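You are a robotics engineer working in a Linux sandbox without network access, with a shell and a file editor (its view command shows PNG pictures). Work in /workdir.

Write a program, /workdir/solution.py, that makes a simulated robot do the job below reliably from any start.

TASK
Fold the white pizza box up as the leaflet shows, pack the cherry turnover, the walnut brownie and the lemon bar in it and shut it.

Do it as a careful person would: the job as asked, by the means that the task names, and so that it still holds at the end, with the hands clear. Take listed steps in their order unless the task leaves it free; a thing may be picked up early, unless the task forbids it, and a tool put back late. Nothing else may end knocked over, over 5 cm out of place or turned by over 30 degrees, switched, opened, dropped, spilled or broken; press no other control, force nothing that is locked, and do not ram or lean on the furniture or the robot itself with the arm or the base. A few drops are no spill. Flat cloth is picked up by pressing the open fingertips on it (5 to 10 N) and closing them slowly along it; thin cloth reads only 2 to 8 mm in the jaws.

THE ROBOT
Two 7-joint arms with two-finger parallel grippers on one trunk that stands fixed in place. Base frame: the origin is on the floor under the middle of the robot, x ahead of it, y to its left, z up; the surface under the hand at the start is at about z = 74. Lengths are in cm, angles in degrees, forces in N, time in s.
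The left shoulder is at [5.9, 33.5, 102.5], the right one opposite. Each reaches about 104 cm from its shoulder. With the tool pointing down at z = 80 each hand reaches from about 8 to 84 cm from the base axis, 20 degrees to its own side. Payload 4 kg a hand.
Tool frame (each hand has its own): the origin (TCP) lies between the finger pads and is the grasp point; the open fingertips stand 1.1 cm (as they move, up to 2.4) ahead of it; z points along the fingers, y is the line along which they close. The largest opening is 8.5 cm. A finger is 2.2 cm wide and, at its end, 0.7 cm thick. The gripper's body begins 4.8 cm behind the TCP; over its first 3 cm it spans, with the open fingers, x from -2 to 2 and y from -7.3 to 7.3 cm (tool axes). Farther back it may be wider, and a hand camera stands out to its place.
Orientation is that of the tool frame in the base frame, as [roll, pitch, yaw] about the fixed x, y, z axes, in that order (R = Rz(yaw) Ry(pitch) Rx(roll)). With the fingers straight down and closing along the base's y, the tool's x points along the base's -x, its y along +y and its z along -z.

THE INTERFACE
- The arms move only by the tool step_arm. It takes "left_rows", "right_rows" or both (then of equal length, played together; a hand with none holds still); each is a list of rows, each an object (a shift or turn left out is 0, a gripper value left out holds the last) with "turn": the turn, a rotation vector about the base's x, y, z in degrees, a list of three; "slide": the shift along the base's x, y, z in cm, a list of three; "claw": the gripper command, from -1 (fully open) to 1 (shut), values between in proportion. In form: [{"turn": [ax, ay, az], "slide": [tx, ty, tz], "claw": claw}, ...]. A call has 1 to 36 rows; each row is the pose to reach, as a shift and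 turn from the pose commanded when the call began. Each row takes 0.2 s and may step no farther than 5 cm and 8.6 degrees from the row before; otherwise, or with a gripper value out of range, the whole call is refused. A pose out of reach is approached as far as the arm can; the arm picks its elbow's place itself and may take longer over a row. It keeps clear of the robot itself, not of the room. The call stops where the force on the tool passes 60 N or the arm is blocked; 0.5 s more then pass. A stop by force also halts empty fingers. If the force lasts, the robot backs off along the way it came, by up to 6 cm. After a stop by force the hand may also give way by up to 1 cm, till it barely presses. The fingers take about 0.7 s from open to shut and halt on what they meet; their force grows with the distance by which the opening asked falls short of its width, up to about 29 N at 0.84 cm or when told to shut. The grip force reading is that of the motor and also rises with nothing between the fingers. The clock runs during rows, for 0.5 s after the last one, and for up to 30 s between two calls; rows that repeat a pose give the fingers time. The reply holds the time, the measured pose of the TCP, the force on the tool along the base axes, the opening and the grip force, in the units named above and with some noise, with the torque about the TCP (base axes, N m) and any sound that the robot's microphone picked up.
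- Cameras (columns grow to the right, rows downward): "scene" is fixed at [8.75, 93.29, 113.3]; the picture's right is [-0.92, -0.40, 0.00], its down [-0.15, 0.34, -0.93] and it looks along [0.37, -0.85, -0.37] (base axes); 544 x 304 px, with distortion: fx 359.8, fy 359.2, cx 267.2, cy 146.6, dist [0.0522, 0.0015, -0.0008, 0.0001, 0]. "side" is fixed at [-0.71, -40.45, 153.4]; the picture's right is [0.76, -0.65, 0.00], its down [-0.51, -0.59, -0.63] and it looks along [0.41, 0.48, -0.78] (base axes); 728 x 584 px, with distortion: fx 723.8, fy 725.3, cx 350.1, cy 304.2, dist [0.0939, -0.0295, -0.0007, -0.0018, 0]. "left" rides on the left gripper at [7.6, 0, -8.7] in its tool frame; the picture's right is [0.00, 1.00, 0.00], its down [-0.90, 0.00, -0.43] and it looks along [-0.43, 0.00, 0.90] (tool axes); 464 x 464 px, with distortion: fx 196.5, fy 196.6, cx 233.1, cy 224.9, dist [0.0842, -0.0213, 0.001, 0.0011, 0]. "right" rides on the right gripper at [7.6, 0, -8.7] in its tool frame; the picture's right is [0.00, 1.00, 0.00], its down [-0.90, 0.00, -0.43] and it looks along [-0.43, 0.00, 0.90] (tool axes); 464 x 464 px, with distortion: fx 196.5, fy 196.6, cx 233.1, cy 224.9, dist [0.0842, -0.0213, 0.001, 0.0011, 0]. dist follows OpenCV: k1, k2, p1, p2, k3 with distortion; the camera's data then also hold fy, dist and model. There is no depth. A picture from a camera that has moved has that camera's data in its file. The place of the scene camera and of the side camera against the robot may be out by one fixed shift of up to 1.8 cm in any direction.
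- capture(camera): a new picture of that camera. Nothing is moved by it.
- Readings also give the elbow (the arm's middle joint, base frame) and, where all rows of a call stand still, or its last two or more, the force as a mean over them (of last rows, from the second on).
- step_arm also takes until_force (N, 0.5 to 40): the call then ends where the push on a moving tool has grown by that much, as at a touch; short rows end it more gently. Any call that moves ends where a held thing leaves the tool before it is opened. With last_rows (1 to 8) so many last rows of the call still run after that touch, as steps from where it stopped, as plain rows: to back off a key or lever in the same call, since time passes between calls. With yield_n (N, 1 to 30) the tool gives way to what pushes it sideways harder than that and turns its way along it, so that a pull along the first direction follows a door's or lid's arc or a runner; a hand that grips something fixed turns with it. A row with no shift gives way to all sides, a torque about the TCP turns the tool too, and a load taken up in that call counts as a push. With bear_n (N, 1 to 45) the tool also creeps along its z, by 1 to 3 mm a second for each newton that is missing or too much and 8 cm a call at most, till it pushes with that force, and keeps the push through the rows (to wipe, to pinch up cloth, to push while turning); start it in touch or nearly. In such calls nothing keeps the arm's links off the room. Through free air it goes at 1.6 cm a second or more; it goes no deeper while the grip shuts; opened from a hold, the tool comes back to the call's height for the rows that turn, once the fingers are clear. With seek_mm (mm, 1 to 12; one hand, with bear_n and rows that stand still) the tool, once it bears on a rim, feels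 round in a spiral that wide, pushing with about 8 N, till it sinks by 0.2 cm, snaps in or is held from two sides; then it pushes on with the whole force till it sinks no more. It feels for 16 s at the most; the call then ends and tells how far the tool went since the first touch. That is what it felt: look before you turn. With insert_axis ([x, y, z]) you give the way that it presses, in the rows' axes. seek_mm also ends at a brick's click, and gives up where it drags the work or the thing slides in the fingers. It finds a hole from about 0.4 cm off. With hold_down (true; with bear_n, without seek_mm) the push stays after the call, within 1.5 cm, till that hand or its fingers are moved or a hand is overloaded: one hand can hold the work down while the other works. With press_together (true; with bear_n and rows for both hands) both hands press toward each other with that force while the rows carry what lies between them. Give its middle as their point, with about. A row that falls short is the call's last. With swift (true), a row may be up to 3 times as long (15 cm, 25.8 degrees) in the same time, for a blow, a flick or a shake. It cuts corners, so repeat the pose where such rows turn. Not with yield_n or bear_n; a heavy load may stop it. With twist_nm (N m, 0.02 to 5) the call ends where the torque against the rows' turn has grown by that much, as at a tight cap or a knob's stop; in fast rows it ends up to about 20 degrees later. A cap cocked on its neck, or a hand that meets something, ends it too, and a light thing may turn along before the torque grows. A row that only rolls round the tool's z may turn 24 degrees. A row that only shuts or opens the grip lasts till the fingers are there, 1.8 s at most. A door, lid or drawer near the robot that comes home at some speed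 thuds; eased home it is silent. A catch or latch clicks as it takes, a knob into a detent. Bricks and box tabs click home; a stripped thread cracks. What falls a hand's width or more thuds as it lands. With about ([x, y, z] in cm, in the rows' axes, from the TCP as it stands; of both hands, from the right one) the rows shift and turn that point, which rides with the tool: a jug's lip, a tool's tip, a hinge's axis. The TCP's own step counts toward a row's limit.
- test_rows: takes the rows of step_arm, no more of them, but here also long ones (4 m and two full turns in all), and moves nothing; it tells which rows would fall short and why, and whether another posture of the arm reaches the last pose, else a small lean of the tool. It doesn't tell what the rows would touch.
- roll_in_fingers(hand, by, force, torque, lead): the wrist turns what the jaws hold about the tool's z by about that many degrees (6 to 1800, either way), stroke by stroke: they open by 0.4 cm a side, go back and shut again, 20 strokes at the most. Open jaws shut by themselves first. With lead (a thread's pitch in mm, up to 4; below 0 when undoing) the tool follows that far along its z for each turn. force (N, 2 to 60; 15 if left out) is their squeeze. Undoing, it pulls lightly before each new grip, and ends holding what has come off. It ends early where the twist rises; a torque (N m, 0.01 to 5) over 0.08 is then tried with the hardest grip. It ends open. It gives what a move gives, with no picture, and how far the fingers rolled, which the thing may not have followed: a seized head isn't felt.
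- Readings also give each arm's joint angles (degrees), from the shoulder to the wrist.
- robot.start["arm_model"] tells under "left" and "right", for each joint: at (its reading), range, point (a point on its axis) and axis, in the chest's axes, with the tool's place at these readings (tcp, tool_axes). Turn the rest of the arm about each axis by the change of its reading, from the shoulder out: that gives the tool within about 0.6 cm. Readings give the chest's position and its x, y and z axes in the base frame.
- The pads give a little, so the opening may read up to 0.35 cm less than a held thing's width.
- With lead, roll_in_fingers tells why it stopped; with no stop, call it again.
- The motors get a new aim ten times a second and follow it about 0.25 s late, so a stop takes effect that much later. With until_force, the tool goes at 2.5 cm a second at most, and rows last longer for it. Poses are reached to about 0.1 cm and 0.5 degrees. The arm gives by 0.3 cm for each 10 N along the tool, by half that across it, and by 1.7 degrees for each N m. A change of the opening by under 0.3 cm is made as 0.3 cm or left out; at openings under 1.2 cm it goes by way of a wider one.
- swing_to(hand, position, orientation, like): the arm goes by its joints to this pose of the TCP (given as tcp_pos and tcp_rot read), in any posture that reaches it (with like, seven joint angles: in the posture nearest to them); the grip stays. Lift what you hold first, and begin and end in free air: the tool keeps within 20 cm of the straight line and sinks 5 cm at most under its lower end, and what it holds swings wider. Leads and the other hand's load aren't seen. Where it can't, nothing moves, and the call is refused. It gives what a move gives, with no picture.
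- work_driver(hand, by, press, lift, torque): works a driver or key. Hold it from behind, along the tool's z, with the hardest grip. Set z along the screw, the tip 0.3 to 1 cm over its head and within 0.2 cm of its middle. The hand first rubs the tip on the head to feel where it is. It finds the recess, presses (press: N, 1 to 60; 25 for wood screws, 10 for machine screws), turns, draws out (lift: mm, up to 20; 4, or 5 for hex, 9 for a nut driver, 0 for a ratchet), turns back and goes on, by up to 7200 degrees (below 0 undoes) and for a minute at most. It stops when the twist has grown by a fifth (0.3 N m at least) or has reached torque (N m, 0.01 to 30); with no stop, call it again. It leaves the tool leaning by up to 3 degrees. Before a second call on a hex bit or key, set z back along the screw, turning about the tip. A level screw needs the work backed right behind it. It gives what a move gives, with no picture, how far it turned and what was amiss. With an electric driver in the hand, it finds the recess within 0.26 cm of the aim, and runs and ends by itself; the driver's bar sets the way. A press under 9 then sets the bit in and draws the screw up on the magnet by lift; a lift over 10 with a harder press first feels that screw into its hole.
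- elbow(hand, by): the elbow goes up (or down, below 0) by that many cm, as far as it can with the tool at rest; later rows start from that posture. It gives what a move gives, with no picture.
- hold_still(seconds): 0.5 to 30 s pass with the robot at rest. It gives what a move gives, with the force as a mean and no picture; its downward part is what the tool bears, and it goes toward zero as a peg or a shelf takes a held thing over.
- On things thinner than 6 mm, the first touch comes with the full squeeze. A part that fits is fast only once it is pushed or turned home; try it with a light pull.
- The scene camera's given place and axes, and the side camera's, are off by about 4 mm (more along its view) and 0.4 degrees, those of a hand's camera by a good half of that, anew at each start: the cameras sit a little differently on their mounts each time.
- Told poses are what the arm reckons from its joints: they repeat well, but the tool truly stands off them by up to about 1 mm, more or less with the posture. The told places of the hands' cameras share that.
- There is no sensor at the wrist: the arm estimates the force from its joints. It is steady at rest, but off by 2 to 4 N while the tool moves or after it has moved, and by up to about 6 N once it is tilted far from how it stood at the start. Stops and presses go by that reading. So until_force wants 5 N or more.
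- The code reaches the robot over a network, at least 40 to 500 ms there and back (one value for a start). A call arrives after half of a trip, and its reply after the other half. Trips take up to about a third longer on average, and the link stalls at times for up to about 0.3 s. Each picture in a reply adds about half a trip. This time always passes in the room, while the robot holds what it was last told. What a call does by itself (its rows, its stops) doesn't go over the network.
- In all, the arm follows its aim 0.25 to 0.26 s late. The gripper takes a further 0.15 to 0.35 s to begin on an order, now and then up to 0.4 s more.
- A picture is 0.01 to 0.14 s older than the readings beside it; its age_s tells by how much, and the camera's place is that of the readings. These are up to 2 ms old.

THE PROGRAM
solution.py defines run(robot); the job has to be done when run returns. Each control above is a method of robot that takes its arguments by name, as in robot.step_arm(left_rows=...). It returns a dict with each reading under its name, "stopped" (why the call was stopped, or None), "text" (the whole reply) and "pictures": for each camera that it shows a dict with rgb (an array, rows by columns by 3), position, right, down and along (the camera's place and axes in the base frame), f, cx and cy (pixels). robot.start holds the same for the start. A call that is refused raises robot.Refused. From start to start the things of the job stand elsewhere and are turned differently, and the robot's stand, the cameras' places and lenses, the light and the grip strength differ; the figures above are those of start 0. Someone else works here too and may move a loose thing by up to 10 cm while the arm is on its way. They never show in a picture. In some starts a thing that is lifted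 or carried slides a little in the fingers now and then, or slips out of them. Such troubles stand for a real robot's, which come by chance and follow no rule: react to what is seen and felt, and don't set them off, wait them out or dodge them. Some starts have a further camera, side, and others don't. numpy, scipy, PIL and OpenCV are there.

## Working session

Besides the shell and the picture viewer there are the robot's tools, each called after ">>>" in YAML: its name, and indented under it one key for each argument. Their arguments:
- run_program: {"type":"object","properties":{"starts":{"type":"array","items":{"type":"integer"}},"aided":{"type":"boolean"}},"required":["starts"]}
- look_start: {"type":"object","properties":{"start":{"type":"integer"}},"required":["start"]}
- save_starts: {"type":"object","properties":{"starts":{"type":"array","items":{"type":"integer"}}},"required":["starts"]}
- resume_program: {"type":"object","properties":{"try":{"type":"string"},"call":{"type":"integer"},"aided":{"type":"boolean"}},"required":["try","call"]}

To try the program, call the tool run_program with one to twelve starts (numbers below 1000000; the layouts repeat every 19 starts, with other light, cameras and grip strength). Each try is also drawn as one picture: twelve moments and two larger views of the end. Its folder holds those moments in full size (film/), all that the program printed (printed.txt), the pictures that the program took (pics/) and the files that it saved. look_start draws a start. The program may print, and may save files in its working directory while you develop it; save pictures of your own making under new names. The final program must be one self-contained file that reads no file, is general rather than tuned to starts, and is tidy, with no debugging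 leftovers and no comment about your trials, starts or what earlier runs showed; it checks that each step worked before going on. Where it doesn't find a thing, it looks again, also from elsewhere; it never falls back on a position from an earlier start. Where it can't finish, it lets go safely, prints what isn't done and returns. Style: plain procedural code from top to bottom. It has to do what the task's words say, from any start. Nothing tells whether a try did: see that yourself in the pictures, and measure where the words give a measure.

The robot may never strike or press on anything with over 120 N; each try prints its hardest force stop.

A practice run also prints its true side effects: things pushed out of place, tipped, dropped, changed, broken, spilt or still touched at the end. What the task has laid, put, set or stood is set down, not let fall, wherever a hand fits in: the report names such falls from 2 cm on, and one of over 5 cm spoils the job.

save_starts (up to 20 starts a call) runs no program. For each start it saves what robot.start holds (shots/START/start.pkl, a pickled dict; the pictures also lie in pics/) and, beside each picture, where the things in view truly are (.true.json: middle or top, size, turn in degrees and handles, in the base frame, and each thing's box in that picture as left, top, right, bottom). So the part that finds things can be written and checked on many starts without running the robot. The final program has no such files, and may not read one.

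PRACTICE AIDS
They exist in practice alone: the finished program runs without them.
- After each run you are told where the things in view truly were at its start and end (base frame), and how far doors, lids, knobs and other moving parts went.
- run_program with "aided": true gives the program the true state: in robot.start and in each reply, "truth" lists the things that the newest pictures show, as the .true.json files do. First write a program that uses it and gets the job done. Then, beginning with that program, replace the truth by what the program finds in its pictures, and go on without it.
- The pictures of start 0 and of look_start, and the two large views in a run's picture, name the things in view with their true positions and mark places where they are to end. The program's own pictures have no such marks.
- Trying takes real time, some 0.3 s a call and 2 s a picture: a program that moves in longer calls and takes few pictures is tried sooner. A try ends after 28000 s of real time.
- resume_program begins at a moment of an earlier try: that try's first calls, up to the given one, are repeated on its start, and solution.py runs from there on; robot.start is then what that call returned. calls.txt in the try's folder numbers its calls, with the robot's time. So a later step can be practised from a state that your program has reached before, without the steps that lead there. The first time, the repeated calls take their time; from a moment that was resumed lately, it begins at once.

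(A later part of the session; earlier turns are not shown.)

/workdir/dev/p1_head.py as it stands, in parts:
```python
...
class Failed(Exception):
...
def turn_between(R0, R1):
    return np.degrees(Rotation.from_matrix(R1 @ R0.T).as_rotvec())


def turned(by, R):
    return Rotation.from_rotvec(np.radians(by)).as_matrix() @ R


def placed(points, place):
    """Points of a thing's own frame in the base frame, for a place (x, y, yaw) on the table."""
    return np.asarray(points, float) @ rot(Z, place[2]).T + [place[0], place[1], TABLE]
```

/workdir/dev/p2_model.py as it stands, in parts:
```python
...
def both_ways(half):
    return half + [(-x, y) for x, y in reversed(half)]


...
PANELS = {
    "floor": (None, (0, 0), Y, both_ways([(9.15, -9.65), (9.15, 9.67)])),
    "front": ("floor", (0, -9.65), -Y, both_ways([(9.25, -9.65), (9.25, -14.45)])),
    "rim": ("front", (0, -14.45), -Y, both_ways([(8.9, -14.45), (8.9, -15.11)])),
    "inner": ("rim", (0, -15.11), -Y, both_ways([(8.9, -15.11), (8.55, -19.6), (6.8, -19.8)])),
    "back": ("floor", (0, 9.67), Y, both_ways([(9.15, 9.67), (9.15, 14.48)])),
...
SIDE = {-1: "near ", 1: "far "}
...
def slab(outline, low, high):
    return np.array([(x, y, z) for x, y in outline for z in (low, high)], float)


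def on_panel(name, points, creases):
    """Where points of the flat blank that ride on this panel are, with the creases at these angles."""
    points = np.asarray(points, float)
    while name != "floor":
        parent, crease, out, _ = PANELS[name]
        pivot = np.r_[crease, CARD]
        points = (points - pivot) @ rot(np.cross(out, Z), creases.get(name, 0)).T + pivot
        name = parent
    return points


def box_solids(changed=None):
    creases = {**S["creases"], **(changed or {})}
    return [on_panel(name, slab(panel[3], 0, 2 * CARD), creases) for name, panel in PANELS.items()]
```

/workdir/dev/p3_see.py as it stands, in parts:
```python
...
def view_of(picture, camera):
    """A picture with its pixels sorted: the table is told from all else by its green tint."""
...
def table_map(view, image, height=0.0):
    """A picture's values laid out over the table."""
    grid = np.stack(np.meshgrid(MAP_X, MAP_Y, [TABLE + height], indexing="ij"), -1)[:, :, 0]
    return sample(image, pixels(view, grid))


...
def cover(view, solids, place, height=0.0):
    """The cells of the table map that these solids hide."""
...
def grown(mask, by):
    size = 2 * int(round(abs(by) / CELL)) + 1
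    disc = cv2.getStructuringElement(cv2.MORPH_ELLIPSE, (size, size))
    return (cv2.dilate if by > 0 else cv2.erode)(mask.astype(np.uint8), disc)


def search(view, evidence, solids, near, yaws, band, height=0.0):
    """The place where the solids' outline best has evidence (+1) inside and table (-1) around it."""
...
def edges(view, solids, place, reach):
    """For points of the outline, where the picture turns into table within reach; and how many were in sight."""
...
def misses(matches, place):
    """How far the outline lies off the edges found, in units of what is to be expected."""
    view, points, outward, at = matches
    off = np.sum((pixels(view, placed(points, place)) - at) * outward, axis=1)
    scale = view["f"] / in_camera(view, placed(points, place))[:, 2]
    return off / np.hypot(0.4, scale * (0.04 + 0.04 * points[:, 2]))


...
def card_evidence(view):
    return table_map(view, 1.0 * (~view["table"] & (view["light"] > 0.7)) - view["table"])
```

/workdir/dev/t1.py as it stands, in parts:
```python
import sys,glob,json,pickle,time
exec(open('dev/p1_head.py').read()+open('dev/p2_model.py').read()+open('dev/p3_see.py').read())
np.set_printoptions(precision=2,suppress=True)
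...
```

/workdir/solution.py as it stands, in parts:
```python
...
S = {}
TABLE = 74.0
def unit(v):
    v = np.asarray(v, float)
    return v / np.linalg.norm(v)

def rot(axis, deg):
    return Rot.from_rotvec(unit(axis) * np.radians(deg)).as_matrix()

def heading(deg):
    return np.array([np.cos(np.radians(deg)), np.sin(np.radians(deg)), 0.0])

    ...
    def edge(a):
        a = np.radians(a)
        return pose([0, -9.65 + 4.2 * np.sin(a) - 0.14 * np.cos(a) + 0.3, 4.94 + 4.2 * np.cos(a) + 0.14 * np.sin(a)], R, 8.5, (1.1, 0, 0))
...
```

View /workdir/dev/a.png

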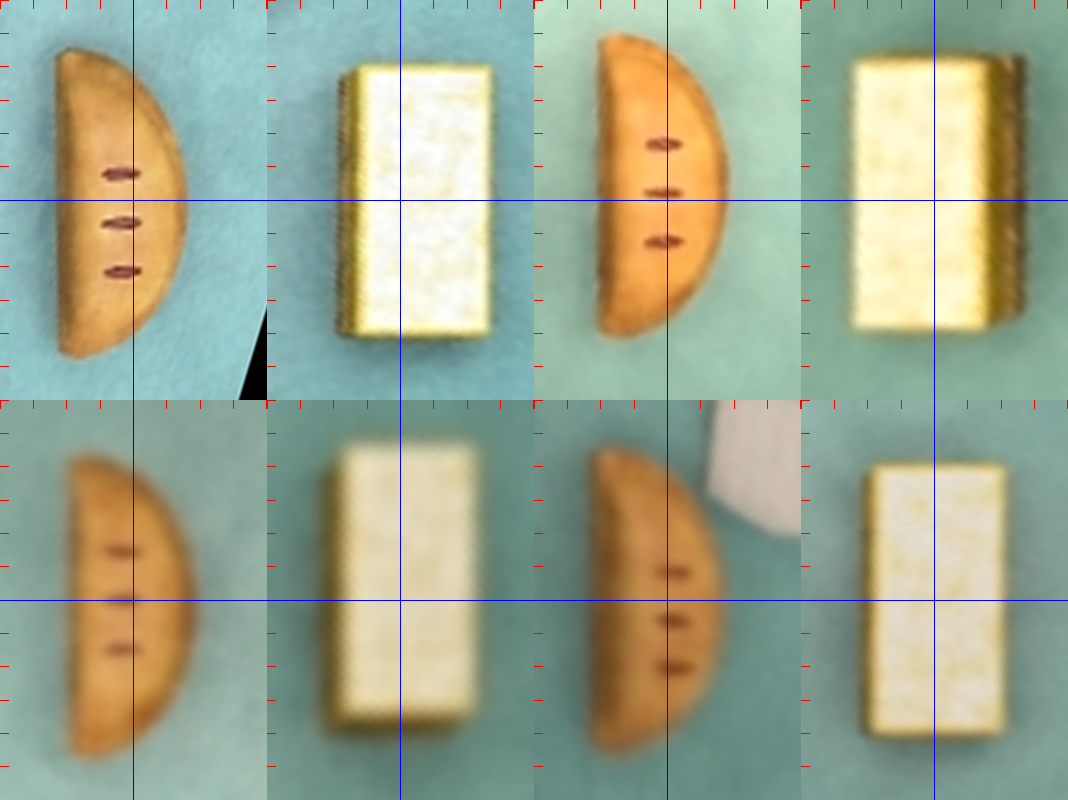

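```bash
cd /workdir; python3 - <<'EOF'
s=open('dev/p2_model.py').read()
s=s.replace('''def on_panel(name''','''def bar(length, width, height):
    return slab(both_ways([(length / 2, -width / 2), (length / 2, width / 2)]), 0, height)


TURNOVER = np.vstack([slab(both_ways([(4.6, -1.9), (4.5, -1.1), (3.9, 0.15), (2.9, 1.1), (1.5, 1.72), (0.4, 1.9)]), 0, 0.6),
                      slab(both_ways([(2.2, -0.9), (1.2, 0.3)]), 1.5, 2.0)])
# The pastries: the solid (x is its length), the opening that holds it gently and its place in the box.
PASTRIES = {
    "cherry turnover": (TURNOVER, 3.6, (0, -3.6, 0)),
    "walnut brownie": (bar(7.5, 4.2, 1.9), 4.05, (3.4, 3.3, 90)),
    "lemon bar": (bar(8.0, 4.0, 2.0), 3.85, (-3.4, 3.3, 90)),
}


def on_panel(name''')
open('dev/p2_model.py','w').write(s)
EOF
cat > dev/p4_move.py <<'EOF'
# ---------------------------------------------------------------- moving

SHOULDER = {"left": np.array([5.9, 33.5, 102.5]), "right": np.array([5.9, -33.5, 102.5])}
OTHER = {"left": "right", "right": "left"}
DOWN = np.diag([-1.0, 1.0, -1.0])
OPEN = 8.5
FACE = 1.1           # half a finger's width


def tool(yaw, tilt=0.0, toward=0.0):
    """Fingers down, turned by yaw, with the wrist leaning by tilt toward a heading."""
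    return rot(rot(Z, toward) @ Y, tilt) @ rot(Z, yaw) @ DOWN


def tips_ahead(width):
    return np.sqrt(5.71 ** 2 - (width / 2 - 0.55) ** 2) - 3.27


def pose(point, R, width=0.0, finger=(0, 0, 0), frame=None):
    """The row that puts the middle of the fingertips (shifted by finger, in tool axes) at a point of the box."""
    frame = S["box"] if frame is None else frame
    return placed(point - R @ (finger + tips_ahead(width) * Z), frame), rot(Z, frame[2]) @ R, width


def measured(hand):
    reply = S["reply"]
    return (np.array(reply[hand + "_tcp_pos"], float),
            Rotation.from_euler("xyz", reply[hand + "_tcp_rot"], degrees=True).as_matrix())


def force(hand):
    return np.array(S["reply"][hand + "_force"], float)


def opening(hand):
    return float(np.clip(S["reply"][hand + "_gripper_width"], 0, OPEN))


def fingertip(hand, finger=(0, 0, 0)):
    """Where the middle of the fingertips (shifted by finger) is, in the box frame."""
    p, R = measured(hand)
    return (p + R @ (finger + tips_ahead(opening(hand)) * Z) - placed([0, 0, 0], S["box"])) @ rot(Z, S["box"][2])


def pushed_back(hand):
    """How far the hand is kept from its aim by what it touches, in the box's axes."""
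    return (measured(hand)[0] - S[hand][0]) @ rot(Z, S["box"][2])


def wait(seconds):
    S["reply"] = S["robot"].hold_still(seconds=seconds)


def rows_along(start, way, step, turn):
    rows = []
    p0, R0 = start
    for p1, R1, width in way:
        by = turn_between(R0, R1)
        count = max(1, int(np.ceil(max(np.linalg.norm(p1 - p0) / step, np.linalg.norm(by) / turn))))
        rows += [(p0 + (p1 - p0) * k / count, turned(by * k / count, R0), width) for k in range(1, count + 1)]
        p0, R0 = p1, R1
    return rows


def play(hand, rows, **options):
    """One call of step_arm. A stop leaves both arms where they are, so a hand that holds down presses anew."""
    p0, R0 = S[hand]
    orders = [{"slide": (p - p0).tolist(), "turn": turn_between(R0, R).tolist()} for p, R, _ in rows]
    for order, (_, _, width) in zip(orders, rows):
        if width is not None:
            order["claw"] = float(np.clip(1 - width / 4.26, -1, 1))
    reply = S["reply"] = S["robot"].step_arm(**{hand + "_rows": orders}, **options)
    S["clicks"] += reply["text"].count("click")
    trouble = reply["stopped"] or ("out of reach" if "out of reach" in reply["text"] else None)
    S[hand] = measured(hand) if trouble else rows[-1][:2]
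    if reply["stopped"]:
        other, aim = OTHER[hand], S[OTHER[hand]]
        S[other] = measured(other)
        if np.linalg.norm(S[other][0] - aim[0]) > 0.5 and S["holder"] == other:
            play(other, rows_along(S[other], [aim + (None,)], 0.6, 8))
    return trouble


def go(hand, way, step=3.0, turn=8.0, **options):
    """Move through the poses (position, axes, opening); fails where the hand is stopped or falls short."""
    rows = rows_along(S[hand], way, step, turn)
    while rows:
        trouble = play(hand, rows[:36], **options)
        if trouble and "left the tool" in trouble:
            done = int(trouble.split("row ")[1].split()[0])
            rest = rows[min(done, len(rows) - 1):]
            rows = rows_along(S[hand], rest[:1], step, turn) + rest[1:]
        elif trouble and not (trouble == "out of reach" and np.linalg.norm(S[hand][0] - rows[:36][-1][0]) < 0.3):
            raise Failed("the %s hand could not go on (%s)" % (hand, trouble.split(";")[0]))
        else:
            rows = rows_along(S[hand], rows[36:37], step, turn) + rows[37:]


def lower(hand, target):
    """A short way near things: it ends at a touch."""
    go(hand, [target], step=0.5, until_force=12)


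def set_opening(hand, width):
    go(hand, [S[hand] + (width,)] * 4)


def wrist_distance(hand, wrist):
    return np.linalg.norm(wrist - SHOULDER[hand], axis=-1)


def in_reach(hand, point, R, frame=None, farthest=69.0):
    """The tool's axes, leant as far as it takes to bring the wrist within the arm's range."""
    frame = S["box"] if frame is None else frame
    for _ in range(45):
        arm = placed(point - 33.4 * R[:, 2], frame) - SHOULDER[hand]
        if 26.5 < np.linalg.norm(arm) < farthest:
            break
        R = rot(np.cross(Z, arm @ rot(Z, frame[2])), 1.0 if np.linalg.norm(arm) < 40 else -1.0) @ R
    return R


def yaw_and_lean(hand, R):
    """The tool's yaw, within the range of this hand's wrist, and its lean from upright."""
    yaw = np.degrees(np.arctan2(-R[1, 0] - R[0, 1], R[1, 1] - R[0, 0]))
    yaw = (yaw + 45) % 360 - 45 if hand == "left" else (yaw - 45) % -360 + 45
    return np.r_[yaw, turn_between(tool(yaw), R)]


def home(hand):
    """A place on the hand's own side where it can turn freely."""
    y = np.clip(S["box"][1] + 45, 50, 64) if hand == "left" else min(S["box"][1] - 34, -18)
    return np.array([41, y, TABLE + 24])


def travel(hand, target, height=12.0, alone=False):
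    """Up, across and down to the target. Wide turns are made at home, unless the other hand is far off."""
    (p0, R0), (p1, R1, width) = S[hand], target
    start, end = yaw_and_lean(hand, R0), yaw_and_lean(hand, R1)
    stops = [(p0, start)]
    if abs(end[0] - start[0]) > 60 and not alone:
        stops += [(home(hand), start * [1, 0, 0, 0]), (home(hand), end * [1, 0, 0, 0])]
    stops = [(np.r_[p[:2], max(p[2], TABLE + height)], a) for p, a in stops + [(p1, end)]]
    way = [(stops[0][0], R0, None)]
    for (pa, a), (pb, b) in zip(stops, stops[1:]):
        count = int(max(np.linalg.norm(b - a) / 8, np.linalg.norm(pb - pa) / 4)) + 1
        for part in np.arange(1, count + 1) / count:
            axes = a + part * (b - a)
            way.append((pa + part * (pb - pa), turned(axes[1:], tool(axes[0])), width))
    go(hand, way + [target], step=4.5, turn=8.5)


def park(hand, height=12.0):
    travel(hand, (home(hand) + max(0, height - 24) * Z, tool(yaw_and_lean(hand, S[hand][1])[0]), None), height)


EOF
cat > dev/p5_find.py <<'EOF'
# ---------------------------------------------------------------- finding things

def take(camera):
    wait(0.5)
    return view_of(S["robot"].capture(camera=camera)["pictures"][camera], camera)


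def box_in(view):
    """The box's place in this view, near where it was or wherever else it fits clearly better."""
    solids = box_solids()
    place, count, share = fit(view, solids, S["box"])
    if share < 0.8:
        guess = search(view, card_evidence(view), solids, S["box"], S["box"][2] + np.arange(-45, 46, 3), 2.5)[1]
        other = fit(view, solids, guess)
        if other[1] > 1.2 * count + 5:
            place, count, share = other
    return place if count >= 25 and share > 0.4 else None


def look(hand):
    """Find the box from where the hand is, else from higher up. Returns the view and how far the box had moved."""
    for rise in (0, 8, 8):
        if rise:
            go(hand, [(S[hand][0] + rise * Z, S[hand][1], None)])
        view = take(hand)
        place = box_in(view)
        if place is not None:
            ends = [[0, -12, 0], [0, 28, 0]]
            moved = np.linalg.norm(placed(ends, place) - placed(ends, S["box"]), axis=1).max()
            S["box"] = place
            return view, moved
    raise Failed("the box is not to be seen")


def hover(hand, point, R, width=0.0, finger=(0, 0, 0), height=10.0):
    """Bring the hand over a point of the box and make sure that the box is still there."""
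    for _ in range(3):
        above = np.r_[point[:2], height]
        travel(hand, pose(above, R, width, finger), height)
        view, moved = look(hand)
        if moved < 1.5:
            return view
        if S["holder"]:
            raise Failed("the box has slid from under the hand")
    raise Failed("the box does not stay in place")


def look_over(hand, y, height=18.0):
    """A view from over the box's middle line, with the hand turned as it is."""
    point = np.array([0, y, height])
    R = in_reach(hand, point, tool(yaw_and_lean(hand, S[hand][1])[0] - S["box"][2]))
    travel(hand, pose(point, R, OPEN), height)
    return look(hand)[0]


def likeliest(view, options):
    """Which of these settings of the creases the view bears out best; the first one where it tells nothing."""
    evidence = table_map(view, 1.0 * (~view["table"] & ~view["gripper"]) - view["table"])
    evidence[MAP_X < S["edge"] + 1] = 0
    scores = [np.sum(evidence * cover(view, box_solids(option), S["box"])) for option in options]
    return options[int(np.argmax(scores)) if max(scores) > scores[0] + 6 else 0]


def first_sight(pictures):
    views = [view_of(picture, camera) for camera, picture in pictures.items()]
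    evidence = np.clip(sum(card_evidence(view) * (1 if view["camera"] in OTHER else 0.4) for view in views), -1, 1)
    overhead = {"position": [50, 0, 1000]}
    return search(overhead, evidence, box_solids(), np.array([50.0, 5.0]), np.arange(-180, 180, 3), 2.5)


def calibrate(views):
    """Fit the flat blank's place together with the way each hand's camera sits on its mount."""
    def settle(values):
        S["box"], S["mount"] = values[:3], {"left": values[3:9], "right": values[9:]}

    def residuals(values):
        settle(values)
        return np.concatenate([misses(m, values[:3]) for m in matches] + [3 * values[3:] / np.tile([0.2] * 3 + [0.25] * 3, 2)])

    values = np.r_[S["box"], np.zeros(12)]
    for reach in (1.6, 0.8, 0.5):
        settle(values)
        matches = [edges(view, box_solids(), values[:3], reach)[0] for view in views]
        values = least_squares(residuals, values, loss="soft_l1", f_scale=2.0).x
    settle(values)


def map_table(views):
    """Note the table's near edge, and where the table is clear (or hidden only by the blank)."""
    table = sum(table_map(view, view["table"]) > 0.9 for view in views) > 0
    S["edge"] = MAP_X[np.argmax(table.sum(axis=1) > 30)]
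    S["clear"] = table | (grown(cover(views[0], box_solids(), S["box"]), 1.0) > 0) | (MAP_X < S["edge"] + 1.5)[:, None]


def survey():
    """Find the blank and the clear part of the table, looking from several sides with each hand."""
    score, S["box"] = first_sight(S["robot"].start["pictures"])
    for hand in OTHER:
        park(hand)
    if score < 0.4:
        score, S["box"] = first_sight({camera: take(camera) for camera in ("left", "right", "scene")})
    views = []
    for hand, y, yaws in (("left", 10, (0, 90, 180)), ("right", -4, (-180, -90, 0))):
        for yaw, height in zip(yaws, (24, 15, 24)):
            point = np.array([0, y, height])
            travel(hand, pose(point, in_reach(hand, point, tool(yaw - S["box"][2])), OPEN), alone=True)
            view, moved = look(hand)
            if views and moved > 2.5:
                raise Failed("the blank has moved")
            views.append(view)
        park(hand)
    calibrate(views)
    map_table(views)


def pastry_in(view, name, near=None):
    """The place of a pastry on the table in this view, or None."""
    solids = [PASTRIES[name][0]]
    dark = cv2.blur(view["light"], (3, 3)) < 0.9
    own = {"cherry turnover": view["brown"] & ~dark, "walnut brownie": view["brown"] & dark,
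           "lemon bar": ~view["brown"] & ~view["table"] & ~dark}[name]
    evidence = table_map(view, own + 0.3 * (~own & ~view["table"] & ~view["gripper"]) - view["table"], 1.0)
    evidence[grown(cover(view, box_solids(), S["box"], 1.0), 0.5) > 0] = -0.5
    evidence[MAP_X < S["edge"]] = 0
    near = np.array(view["position"][:2]) if near is None else near
    score, place = search(view, evidence, solids, near, np.arange(0, 360 if name == "cherry turnover" else 180, 10), 1.0, 1.0)
    place = search(view, evidence, solids, place, place[2] + np.arange(-20, 21, 5), 1.0, 1.0)[1]
    place, count, share = fit(view, solids, place)
    colour = np.mean(table_map(view, own, 1.0)[cover(view, solids, place, 1.0) > 0])
    return place if score > 0.45 and share > 0.55 and colour > 0.45 else None


def find_pastry(name):
    """Look over the table from one place after another."""
    for x, y in ((48, -16), (38, -24), (60, -10), (58, -30), (40, 0)):
        point = np.array([x, y, 24])
        travel("right", pose(point, in_reach("right", point, tool(0), (0, 0, 0)), OPEN, frame=(0, 0, 0)), alone=True)
        place = pastry_in(take("right"), name)
        if place is not None:
            return place
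    raise Failed("the %s is not to be seen" % name)


EOF
cat > dev/p6_fold.py <<'EOF'
# ---------------------------------------------------------------- holding and moving the box

def press(hand, load):
    """Press straight down with the fingertips, which are just over the card, as hard as asked or as the arm will."""
    tare = force(hand)
    outward = unit((S[hand][0] - SHOULDER[hand]) * [1, 1, 0])
    go(hand, [(S[hand][0] - 0.5 * Z, S[hand][1], None)])
    for want in (load / 2, load, load, load):
        miss = want * Z - (force(hand) - tare)
        shift = -0.05 * miss - 0.02 * (miss[2] * outward + (miss @ outward) * Z)
        shift *= np.clip((3.0 - np.linalg.norm(pushed_back(hand))) / np.linalg.norm(shift), 0, 1)
        go(hand, [(S[hand][0] + shift, S[hand][1], None)], step=0.4)
    S["holder"] = hand
    if force(hand)[2] - tare[2] < 0.4 * load:
        raise Failed("the %s hand bears on nothing" % hand)


def hold(hand, point, R, load):
    """Hold the box down at a point of its floor or lid."""
    R = in_reach(hand, np.r_[point, 0], R)
    hover(hand, point, R)
    lower(hand, pose(np.r_[point, 1.0], R))
    press(hand, load)


def release():
    hand, S["holder"] = S["holder"], None
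    p = measured(hand)[0]
    go(hand, [(p + 0.1 * Z, S[hand][1], None), (p + Z, S[hand][1], None)], step=0.5)


def best_place(clear, reached):
    """Where the box suits a step best: these areas of its frame clear, these points in reach of an upright hand."""
    def cost(x, y):
        total = abs(x - 46) + 0.6 * abs(y - 8) + 10 * max(0, S["edge"] + 12 - x)
        for x0, x1, y0, y1 in clear:
            total += np.sum(~S["clear"][np.ix_((MAP_X > x + x0) & (MAP_X < x + x1), (MAP_Y > y + y0) & (MAP_Y < y + y1))])
        for hand, point in reached:
            distance = wrist_distance(hand, placed(np.r_[point, 32.5], (x, y, 0)))
            total += 5 * max(0, 26 - distance, distance - 71)
        return total

    best = min(((x, y) for x in range(30, 60) for y in range(4, 34)), key=lambda place: cost(*place))
    stay = abs(S["box"][2]) < 4 and cost(*S["box"][:2]) < cost(*best) + 3
    return None if stay else np.r_[best, 0.0]


def place_box(clear, reached):
    """Slide the box by its near side to where the next step has room, if it is not there already."""
    target = best_place(clear, reached)
    if target is None:
        return
    park("left")
    point = np.array([-9.15, -2, 2.4])
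    R = in_reach("right", point, tool(-90), farthest=71)
    hover("right", point, R, 4.0)
    lower("right", pose(point, R, 4.0))
    go("right", [pose(point, R)] * 4)
    if not 0.12 < opening("right") < 0.7:
        raise Failed("the near side is not between the fingers")
    start = S["box"]
    go("right", [pose(point, R, frame=start + part * (target - start)) for part in np.linspace(0, 1, 16)[1:]], step=1.0)
    S["box"] = target
    set_opening("right", 3.5)
    hover("right", point, R, 4.0)
    if np.linalg.norm(S["box"][:2] - target[:2]) > 2 or abs(S["box"][2]) > 4:
        raise Failed("the box did not come along")


# ---------------------------------------------------------------- folding

def inner_face(R, out):
    """From the fingertips' middle to the fingers' narrow face that looks against out, in tool axes."""
    return -np.sign(out @ R[:, 0]) * FACE * X


def behind_panel(crease, out, length, angle, R, under, bite=0.0):
    """The row that has the open fingers' narrow faces behind the edge of a panel that stands at this angle."""
    cos, sin = np.cos(np.radians(angle)), np.sin(np.radians(angle))
    if angle < 90:
        off, z = length * cos + CARD * sin - bite, length * sin - CARD * cos - under
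    else:
        off, z = (length - under) * cos + (CARD - bite) * sin, (length - under) * sin - (CARD - bite) * cos
    return pose(crease + off * out + (CARD + z) * Z, R, OPEN, inner_face(R, out))


def lift_edge(hand, crease, out, length, R, give):
    """Get a flat panel off the table. One finger pushes on its edge and lifts it by friction; then the hand
    swivels so that the other finger, still down at the table, takes it over, and rises with it.
    Returns the panel's angle, the hand's sag and how far it aims into the edge."""
    along, half, lift = np.cross(Z, out), OPEN / 2 + 0.35, 0.62
    swivel, roll = 4.0, np.degrees(lift / (2 * half))

    def finger(first):
        return inner_face(R, out) + (1 if first else -1) * np.sign(along @ R[:, 1]) * half * Y

    def at(first, gap, z, swivelled, rolled):
        point = crease + (length + gap) * out + (1 if first else -1) * half * along + z * Z
        return pose(point, rot(Z, swivelled) @ rot(out, rolled) @ rot(along, 1) @ R, OPEN, finger(first))

    lower(hand, at(True, 0.7, 0.6, swivel, 0))
    go(hand, [at(True, 0.5, -0.17, swivel, -1), at(True, -0.6, -0.17, swivel, -1)], step=0.2)
    bite = np.clip(0.6 + give - pushed_back(hand) @ out, 0.4, 1.3)
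    go(hand, [at(True, -bite, -0.17, swivel, -1), at(True, -bite, 0.25, swivel, 0.4 * roll)], step=0.12, turn=1)
    sag = np.clip(0.25 - fingertip(hand, finger(True))[2], -0.3, 0.3)
    go(hand, [at(True, -bite, lift + sag, swivel, roll)], step=0.12, turn=1)
    sag = np.clip(sag + lift - fingertip(hand, finger(True))[2], -0.3, 0.4)
    bite += 0.05
    way = [at(True, -bite, lift + sag, swivel, roll), at(False, -bite, sag, -swivel, roll)]
    for z in np.arange(0.2, 0.45 * length, 0.2):
        left = np.interp(z / length, [0.15, 0.4], [1, 0])
        way.append(at(False, np.sqrt(length ** 2 - (z + lift) ** 2) - length - bite, z + sag, -swivel * left, roll * left))
    go(hand, way[:2], step=0.15, turn=1.3)
    go(hand, way[2:])
    if pushed_back(hand) @ out < 0.4 * give:
        return None
    return np.degrees(np.arcsin((z + lift) / length)), sag, bite


def raise_panel(hand, crease, out, length, R, top, give=0.75):
    """Lift a flat panel and bend it up to the angle top; the fingers stay on it."""
    for attempt in range(3):
        hover(hand, crease + (length + 0.7) * out, R, OPEN, inner_face(R, out))
        lifted = lift_edge(hand, crease, out, length, R, give + 0.1 * attempt)
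        if lifted:
            break
        go(hand, [(S[hand][0] + rot(Z, S["box"][2]) @ (2.0 * out), S[hand][1], None)])
    else:
        raise Failed("the panel's edge slips off the fingers")
    start, sag, bite = lifted
    way = []
    for angle in np.linspace(start + 3, top, int((top - start) / 4)):
        p, axes, _ = behind_panel(crease, out, length, angle, R, np.interp(angle, [35, 70], [0.62, 1.0]),
                                  np.interp(angle, [start, 60], [bite, 0.35]))
        way.append((p + np.interp(angle, [35, 90], [sag, 0]) * Z, axes, OPEN))
    go(hand, way)


def fold_panel(hand, name, y, length, R, top):
    """Fold a side, a wing or the flap. Card springs back to 0.6 of the angle it was kept at, so it goes to top."""
    _, (crease_x, _), out, _ = PANELS[name]
    crease, rest = np.array([crease_x, y, 0]), 0.6 * top
    raise_panel(hand, crease, out, length, R, top)
    aim = top
    for _ in range(3):
        touch = fingertip(hand, inner_face(R, out)) - crease - CARD * Z
        angle = np.degrees(np.arctan2(touch[2], touch @ out) + np.arcsin(CARD / np.hypot(touch[2], touch @ out)))
        if angle > top - 1.5:
            break
        aim += min(top - angle, 8)
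        go(hand, [behind_panel(crease, out, length, aim, R, 1.0, 0.35)], step=0.2)
    wait(25)
    go(hand, [behind_panel(crease, out, length, a, R, 1.0) for a in np.arange(top, rest - 30, -8)])
    S["creases"][name] = rest
    view = hover(hand, crease + (length + 0.7) * out, R, OPEN, inner_face(R, out))
    S["creases"].update(likeliest(view, [{name: rest}, {name: 30}, {name: 0}]))
    if S["creases"][name] != rest:
        raise Failed("the %s does not stand" % name)
    release()


def fold_near_side():
    if wrist_distance("right", placed([-7, 0, 35], S["box"])) < 72:
        hold("left", (4, 0), tool(180, 15, 45), 35)
        fold_panel("right", "near side", 0, 4.82, tool(0), 148)
    else:
        hold("right", (3, 0), tool(-180, 20, -70), 35)
        fold_panel("left", "near side", 0, 4.82, tool(0), 148)


BLANK_AREAS = [(-13.5, 15.5, -17, 34), (-10.5, 10.5, -24.5, -17)]


def fold_far_side():
    place_box(BLANK_AREAS + [(0, 23, -6, 6)], [("left", (16, 0))])
    park("left")
    hold("right", (-4, 0), tool(0, 15, -135), 35)
    fold_panel("left", "far side", 0, 4.82, tool(180), 148)


def fold_ears(hand, end, R, top):
    """Swing both ears at one end in with the shut fingers, which stand behind them like a post."""
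    way_y = 1 if end == "back" else -1
    for sign, side in SIDE.items():
        corner = np.array([sign * 9.15, way_y * 9.3, 2.0])
        axes = in_reach(hand, corner + 2 * sign * X, R, farthest=72)

        def post(angle):
            turn = rot(Z, sign * way_y * angle)
            along, behind = turn @ (way_y * Y), turn @ (sign * X)
            return corner + 3.8 * along + behind * (CARD + FACE * abs(behind @ axes[:, 0]) + 1.3 * abs(behind @ axes[:, 1]))

        hover(hand, post(-40), axes)
        lower(hand, pose(post(-40), axes))
        go(hand, [pose(post(angle), axes) for angle in np.linspace(-40, top, 24)])
        wait(10)
        go(hand, [pose(post(angle), axes) for angle in np.linspace(top, 55, 9)])
        S["creases"][side + end + " ear"] = 0.58 * top
    view = look_over(hand, way_y * 14, 14)
    for side in SIDE.values():
        name = side + end + " ear"
        S["creases"].update(likeliest(view, [{name: 0.58 * top}, {name: 0}]))
        if S["creases"][name] == 0:
            raise Failed("the %s is not folded in" % name)


def fold_back_ears():
    place_box(BLANK_AREAS + [(0, 16, -15, 15)], [("left", (-13, 12)), ("right", (11, -12))])
    park("left")
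    hold("right", (0, -5), tool(-270, 20, -90), 15)
    fold_ears("left", "back", tool(270), 165)
    release()


def hold_behind_front():
    if S["holder"] != "left":
        park("right")
        hold("left", (0, 5), tool(270, 20, 90), 35)


def fold_front_ears():
    hold_behind_front()
    fold_ears("right", "front", tool(-270), 146)


def raise_front():
    """Stand the front wall up and bend its inner part over, which then springs half way back."""
    hold_behind_front()
    R = tool(-270)
    raise_panel("right", np.array([0, -9.65, 0]), -Y, 10.22, R, 88, give=0.55)
    over = [pose([0, -9.35, 4.94] + rot(X, -angle) @ [0, -CARD, 4.2], R, OPEN, inner_face(R, -Y))
            for angle in np.arange(5, 86, 5)]
    go("right", over)
    go("right", over[::-2] + [pose([0, -16, 10.5], R, OPEN, inner_face(R, -Y))])
    S["creases"].update(front=47, rim=25, inner=25)
    view = hover("right", (0, -20), R, OPEN, height=14)
    S["creases"].update(likeliest(view, [{"front": 47}, {"front": 0, "rim": 0, "inner": 0}]))
    if S["creases"]["front"] == 0:
        raise Failed("the front wall is still flat")


def lock_front():
    """Roll the inner wall down between two fingers, keep it there lightly and press its tabs into the slots."""
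    def outer_finger(y, z, tilt, width=4.0):
        return pose([0, y, z], tool(0, tilt, -90), width, -width / 2 * Y)

    hold_behind_front()
    travel("right", outer_finger(-18, 3.4, 50), 16)
    go("right", [outer_finger(-9.6, 3.8, 50)], step=0.6)
    go("right", [outer_finger(-9.5, 3.0, 30), outer_finger(-9.5, 2.5, 15), outer_finger(-9.5, 2.3, 0)], step=0.4, turn=3)
    go("right", [outer_finger(-9.5, 2.1, 0, width) for width in (3.2, 2.4, 1.6) for _ in range(3)])
    go("right", [outer_finger(-9.7, 2.1, 0, 0.85)] * 6)
    release()
    S["clicks"], R = 0, tool(180, 20, 30)
    go("left", [pose([3, 4, 9], tool(270, 20, 90)), pose([7, -2, 8], tool(225, 25, 45)), pose([7, -9.2, 8], R)])
    lower("left", pose([7, -9.2, 6.3], R))
    press("left", 50)
    release()
    go("left", [pose([7, -9.2, 9], R), pose([7, 4, 12], R)])
    set_opening("right", 4.5)
    travel("right", pose([0, -9.3, 12], tool(0), 4.5))
    locked, sprung = dict(front=90, rim=88, inner=92), dict(front=55, rim=45, inner=55)
    S["creases"].update(locked if S["clicks"] else sprung)
    park("left")
    S["creases"].update(likeliest(look_over("right", -6), [locked, sprung] if S["clicks"] else [sprung, locked]))
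    if S["creases"]["front"] != 90:
        raise Failed("the front wall's tabs have not caught")


BOX_AREAS = [(-13.5, 14, -12.5, 41)]


def fold_near_wing():
    place_box(BOX_AREAS, [("left", (-14.7, 25))])
    park("left")
    hold("right", (2.5, 24.5), tool(-180, 20, -70), 35)
    fold_panel("left", "near wing", 25, 4.12, tool(0), 144)


def fold_far_wing():
    place_box(BOX_AREAS + [(0, 22, 19, 31)], [("left", (15, 25))])
    park("left")
    hold("right", (-2.5, 24.5), tool(0, 20, -110), 35)
    fold_panel("left", "far wing", 25, 4.12, tool(180), 144)


def fold_flap():
    park("left")
    hold("right", (0, 19.5), tool(0, 15, -110), 35)
    fold_panel("left", "flap", 32.8, 3.9, tool(270), 136)


EOF
cat > dev/p7_pack.py <<'EOF'
# ---------------------------------------------------------------- packing

def pack(name):
    """Take a pastry gently across its width and set it down in its place in the box."""
    _, grip, (x, y, yaw) = PASTRIES[name]
    wide, tips = min(grip + 2.4, OPEN), 0.2
    park("left")
    place = find_pastry(name)
    for _ in range(4):
        frame = np.r_[place[:2], (place[2] - 25) % -180 + 25]
        R = in_reach("right", np.zeros(3), tool(0), frame, 72)
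        travel("right", pose([0, 0, 7], R, wide, frame=frame), alone=True)
        seen = pastry_in(take("right"), name, place)
        moved = seen is None or np.linalg.norm(seen[:2] - place[:2]) > 1.5
        place = find_pastry(name) if seen is None else seen
        if not moved:
            break
    else:
        raise Failed("the %s does not stay in place" % name)
    frame = np.r_[place[:2], frame[2] + (place[2] - frame[2] + 90) % 180 - 90]
    tips += FACE * abs(R[2, 0]) + (grip / 2 + 0.7) * abs(R[2, 1])
    p, axes, _ = pose([0, 0, tips], R, grip, frame=frame)
    go("right", [(p + 4 * Z, axes, wide), (p, axes, wide)], step=0.5, until_force=7)
    go("right", [(p, axes, grip)] * 6)
    print("grip", name, grip, opening("right"), S["reply"]["right_finger_force"], force("right"))
    go("right", [(p + 1.5 * Z, axes, None)], step=0.3)
    print("  up", opening("right"), S["reply"]["right_finger_force"], force("right"))
    spot = np.r_[placed([x, y, 0], S["box"])[:2], (S["box"][2] + yaw - frame[2] + 90) % 180 - 90 + frame[2]]
    spot[2] -= 180 * (spot[2] > 35)
    q, axes, _ = pose([0, 0, tips + 2 * CARD], R, grip, frame=spot)
    travel("right", (q + 6.5 * Z, axes, None), q[2] + 6.5 - TABLE, alone=True)
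    print("  over", opening("right"), S["reply"]["right_finger_force"], force("right"))
    go("right", [(q + Z, axes, None)], step=0.6)
    go("right", [(q + 0.05 * Z, axes, None)], step=0.2)
    print("  down", opening("right"), S["reply"]["right_finger_force"], force("right"))
    set_opening("right", grip + 1.2)
    go("right", [(q + 9 * Z, axes, None)], step=1.0)
    look("right")


# ---------------------------------------------------------------- shutting

def on_lid(angle, along, inward=-CARD):
    """A point of the lid, which leans by angle from upright over the standing back wall."""
    return [0, 9.67, 4.95] + rot(X, angle) @ [0, -inward, along]


def stand_back_wall():
    """With the front wall held, swing lid and back wall up by the far wing; the crease then keeps them off the table."""
    place_box(BOX_AREAS + [(0, 16, 0, 33)], [("right", (0, -9))])
    park("left")
    R, wall = tool(0, 45, 180), np.array([-5.6, -9.3, 3.6])
    hover("right", wall, R, 3.0, height=12)
    travel("right", pose(wall - 4 * R[:, 2], R, 3.0), 0)
    lower("right", pose(wall, R, 3.0))
    go("right", [pose(wall, R, 0.6)] * 4)

    def by_wing(angle, width=0.0, away=0.0):
        axes = tool(90, 40, 90)
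        point = on_panel("back", np.array([8.62, 21.5, 1.74]) - away * axes[:, 2], {"back": angle})
        return pose(point, rot(X, angle) @ axes, width)

    hover("left", (8.6, 28), tool(90, 40, 90), 3.0, height=12)
    go("left", [by_wing(0, 3.0, 5)])
    lower("left", by_wing(0, 3.0))
    go("left", [by_wing(0)] * 4)
    if not 0.12 < opening("left") < 0.7:
        raise Failed("the far wing is not between the fingers")
    go("left", [by_wing(angle) for angle in range(2, 89, 2)])
    wait(15)
    go("left", [by_wing(angle) for angle in range(85, 45, -3)])
    go("left", [by_wing(46, 3.0)] * 4 + [by_wing(46, 3.0, 8)])
    S["creases"]["back"] = 34


def shut_lid():
    """The left hand pushes the lid over; the right hand takes it by its front corner and tucks the flap in."""
    R, back = tool(270), np.array([0, 9.67, 0])

    def pushing(point):
        return pose(point, R, OPEN, inner_face(R, Y))

    def corner(angle, width, tilt, away=0.0, shift=0.0):
        axes = tool(0, tilt, -90)
        return pose(on_lid(angle, 15.3) + shift * Y - away * axes[:, 2], axes, width, width / 2 * Y)

    travel("left", pushing([0, 34.5, 24]), 26)
    lower("left", pushing([0, 34.5, 9.5]))
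    go("left", [behind_panel(back, Y, 23.27, angle, R, 2.5) for angle in range(30, 90, 3)], step=1.5)
    go("left", [pushing(on_lid(angle, 15.8)) for angle in range(3, 49, 3)])
    set_opening("right", 2.5)
    p, axes = S["right"]
    go("right", [(p - 4 * axes[:, 2], axes, None), (p - 4 * axes[:, 2] + [0, -10, 6], axes, None)])
    go("left", [pushing(on_lid(angle, np.interp(angle, [60, 72], [15.8, 7]))) for angle in np.arange(51, 72.1, 1.5)], step=1.0)
    wait(5)
    S["creases"].update(back=88, lid=73)
    travel("right", corner(72, 8, 19, 5) , 18)
    look("right")
    lower("right", corner(73, 8, 20))
    go("left", [pushing(on_lid(72, 7) + 1.5 * Z), pushing([0, 11.5, 8.5])], step=1.0)
    lower("left", pushing([0, 11.5, 3]))
    go("left", [pushing([0, 9.7, 3])], step=0.3)
    go("right", [corner(73, width, 20) for width in np.linspace(8, 3.5, 10)] + [corner(73, 3.5, 20)] * 2)
    shift = 0.0
    for _ in range(3):
        gap = fingertip("left", inner_face(R, Y))[1] - fingertip("right", -opening("right") / 2 * Y)[1]
        print("gap %.2f" % gap, opening("right"), force("right"), force("left"))
        if gap < 17.9:
            break
        shift += min(gap - 17.75, 0.6)
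        go("right", [corner(73, 3.5, 20, shift=shift)], step=0.2)
    go("right", [corner(angle, 3.5, angle - 53, shift=shift) for angle in range(74, 82)], until_force=15)
    go("right", [corner(81, 3.5 + 4.5 * part, 28 * (1 - part), shift=shift * (1 - part)) for part in np.linspace(0, 1, 10)])
    go("right", [corner(90, 8, 0)], step=0.3, until_force=15)
    go("right", [corner(93, 8, 0)], step=0.3)
    wait(10)
    go("right", [corner(90, 8, 0, 2)], step=0.3)
    go("left", [pushing([0, 12, 3]), pushing([0, 14, 14])], step=1.5)
    S["creases"].update(back=90, lid=91)
    park("left")
    look_over("right", -12)


EOF
cat > dev/p8_run.py <<'EOF'
# ---------------------------------------------------------------- the job

def let_go():
    """Take both hands off the box and back to their own sides."""
    if S["holder"]:
        release()
    for hand in OTHER:
        set_opening(hand, min(opening(hand) + 2.5, OPEN))
        go(hand, [(S[hand][0] - 5 * S[hand][1][:, 2], S[hand][1], None)], step=1.0)
    for hand in OTHER:
        park(hand, 26)


STEPS = [
    ("finding the blank", survey),
    ("folding the near side", fold_near_side),
    ("folding the far side", fold_far_side),
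    ("folding the back ears", fold_back_ears),
    ("folding the front ears", fold_front_ears),
    ("raising the front wall", raise_front),
    ("locking the front wall", lock_front),
    ("folding the near wing", fold_near_wing),
    ("folding the far wing", fold_far_wing),
    ("folding the flap", fold_flap),
    ("packing the cherry turnover", lambda: pack("cherry turnover")),
    ("packing the walnut brownie", lambda: pack("walnut brownie")),
    ("packing the lemon bar", lambda: pack("lemon bar")),
    ("raising the lid", stand_back_wall),
    ("shutting the lid", shut_lid),
]


def run(robot):
    S.update(robot=robot, reply=robot.start, mount={}, creases={}, holder=None, clicks=0)
    for hand in OTHER:
        S[hand] = measured(hand)
    for k, (title, step) in enumerate(STEPS):
        for _ in range(3):
            try:
                step()
                break
            except Failed as trouble:
                print("While %s: %s." % (title, trouble))
                let_go()
        else:
            print("Not done: " + ", ".join(title for title, _ in STEPS[k:]) + ".")
            return
    park("right")
    print("The box is folded, packed and shut.")
EOF
cat > dev/harness.py <<'EOF'


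# ======== dev harness ========
import pickle, base64, zlib, traceback, sys
np.set_printoptions(precision=2, suppress=True, linewidth=200)
TRUTH = {}
class Proxy:
    def __init__(self, robot): self.r = robot; self.start = robot.start; self.Refused = robot.Refused
    def __getattr__(self, name):
        f = getattr(self.r, name)
        def call(**kw):
            r = f(**kw)
            if name == "capture":
                TRUTH["fresh"] = set()
                for t in r.get("truth") or []:
                    n = t["name"].replace("white pizza box ", ""); TRUTH[n] = t; TRUTH["fresh"].add(n)
            for line in r.get("text", "").split("\n"):
                if "heard" in line or "out of reach" in line: print("   >> t=%d" % r["time_s"], line[:170])
            if r.get("stopped"): print("   >> t=%d STOP" % r["time_s"], r["stopped"][:110], "L", r["left_force"], "R", r["right_force"])
            return r
        return call
def angles():
    return " ".join("%s=%.0f" % ("".join(w[0] for w in n.split()).upper(), TRUTH[n]["now"]) for n in sorted(TRUTH["fresh"]) if abs(TRUTH[n].get("now", 0)) > 1.5)
def box_error(place):
    if "white pizza box" not in TRUTH["fresh"]: return "?"
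    b = TRUTH["white pizza box"]; yaw = b["yaw"]
    if "lid" in TRUTH["fresh"] and abs(TRUTH["lid"]["now"]) < 2 and abs(TRUTH.get("back wall", {"now": 0})["now"]) < 2:
        d = np.subtract(TRUTH["lid"]["centre"], b["centre"]); yaw = np.degrees(np.arctan2(-d[0], d[1]))
    return str(place - np.r_[b["centre"][:2], yaw]) + (" tilt %s" % b["tilt"] if b["tilt"] else "")
_fit = fit
def fit(view, solids, place):
    r = _fit(view, solids, place); TRUTH.setdefault("fits", []).append("%d/%.2f" % (r[1], r[2])); return r
_look = look
def look(hand):
    TRUTH["fits"] = []
    try: r = _look(hand)
    except Failed: print("   look failed", TRUTH["fits"]); raise
    print("   look %s t=%d" % (hand[0], S["reply"]["time_s"]), S["box"], "err", box_error(S["box"]), "moved %.1f" % r[1], ",".join(TRUTH["fits"]), angles()); return r
_calibrate = calibrate
def calibrate(views):
    _calibrate(views); print("   calibrated err", box_error(S["box"]), S["mount"])
_press = press
def press(hand, load):
    _press(hand, load); print("   press", hand[0], force(hand), pushed_back(hand), fingertip(hand))
_lift_edge = lift_edge
def lift_edge(hand, crease, out, *a):
    r = _lift_edge(hand, crease, out, *a); print("   lift", None if r is None else np.array(r), "held %.2f" % (pushed_back(hand) @ out)); return r
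_best_place = best_place
def best_place(*a):
    r = _best_place(*a); print("   place", r, "edge", S["edge"]); return r
_pastry_in = pastry_in
def pastry_in(view, name, near=None):
    TRUTH["fits"] = []; r = _pastry_in(view, name, near); t = TRUTH.get(name) if name in TRUTH["fresh"] else None
    print("   see", name, r, "true", t and (t["centre"], t["yaw"], t["tilt"]), TRUTH["fits"]); return r
def peek(cam="side"):
    if cam not in S["robot"].start.get("pictures", {cam: 0}) and RESUME is None: cam = "scene"
    S["robot"].capture(camera=cam); b = TRUTH.get("white pizza box")
    print("   peek t=%d" % S["reply"]["time_s"], b and b["centre"], b and b["yaw"], angles(), [(n[:1], TRUTH[n]["centre"], TRUTH[n]["tilt"]) for n in PASTRIES if n in TRUTH["fresh"] and b and np.hypot(*np.subtract(TRUTH[n]["centre"], b["centre"])[:2]) < 12])
def run(robot):
    S.update(robot=Proxy(robot), reply=robot.start, mount={}, creases={}, holder=None, clicks=0)
    if "left_tcp_pos" not in robot.start: wait(0.5)
    for hand in OTHER: S[hand] = measured(hand)
    first = 0
    if RESUME:
        state = pickle.loads(zlib.decompress(base64.b64decode(RESUME))); first = state.pop("k"); S.update(state)
    for k, (title, step) in list(enumerate(STEPS))[first:LAST + 1]:
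        wait(0.5)
        print("== %d %s t=%.1f" % (k, title, S["reply"]["time_s"]))
        pickle.dump({"k": k, "time": S["reply"]["time_s"], **{n: v for n, v in S.items() if n not in ("robot", "reply")}}, open("ck%02d.pkl" % k, "wb"))
        for _ in range(TRIES):
            try:
                step(); break
            except Failed as trouble:
                print("!! While %s: %s. t=%d" % (title, trouble, S["reply"]["time_s"]), [f.name for f in traceback.extract_tb(sys.exc_info()[2])][1:]); peek()
                if TRIES > 1: let_go()
        else:
            print("Not done"); return
    EXTRA()
    peek()
def EXTRA(): pass
EOF
cat > dev/mk.py <<'EOF'
#!/usr/bin/env python3
"""mk.py final | mk.py dev [last] [tries] | mk.py resume RUN K [last] [tries]   (+ dev/extra.py if it exists)"""
import sys,glob,pickle,base64,zlib,os
src="".join(open(f).read() for f in sorted(glob.glob('/workdir/dev/p[0-9]_*.py')))
a=sys.argv[1:]
if a[0]!='final':
    res=None
    if a[0]=='resume':
        d=glob.glob('/workdir/runs/%03d_*'%int(a[1]))[0]; f=glob.glob(d+'/**/ck%02d.pkl'%int(a[2]),recursive=True)[0]
        st=pickle.load(open(f,'rb')); t=st.pop('time'); res=base64.b64encode(zlib.compress(pickle.dumps(st))).decode()
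        calls=[l.split() for l in open(d+'/calls.txt') if l[0].isdigit()]
        c=min((l for l in calls if l[3]=='hold_still'),key=lambda l:abs(float(l[1])-t)); print('resume',os.path.basename(d),'call',c[0],c[1],t); a=a[2:]
    src+=open('/workdir/dev/harness.py').read()+"RESUME=%r\nLAST=%s\nTRIES=%s\n"%(res,a[1] if len(a)>1 else 99,a[2] if len(a)>2 else 1)
    if os.path.exists('/workdir/dev/extra.py'): src+=open('/workdir/dev/extra.py').read()
open('/workdir/solution.py','w').write(src); compile(src,'s','exec')
EOF
chmod +x dev/mk.py; dev/mk.py dev 99 1
```

```text
(no output)
```

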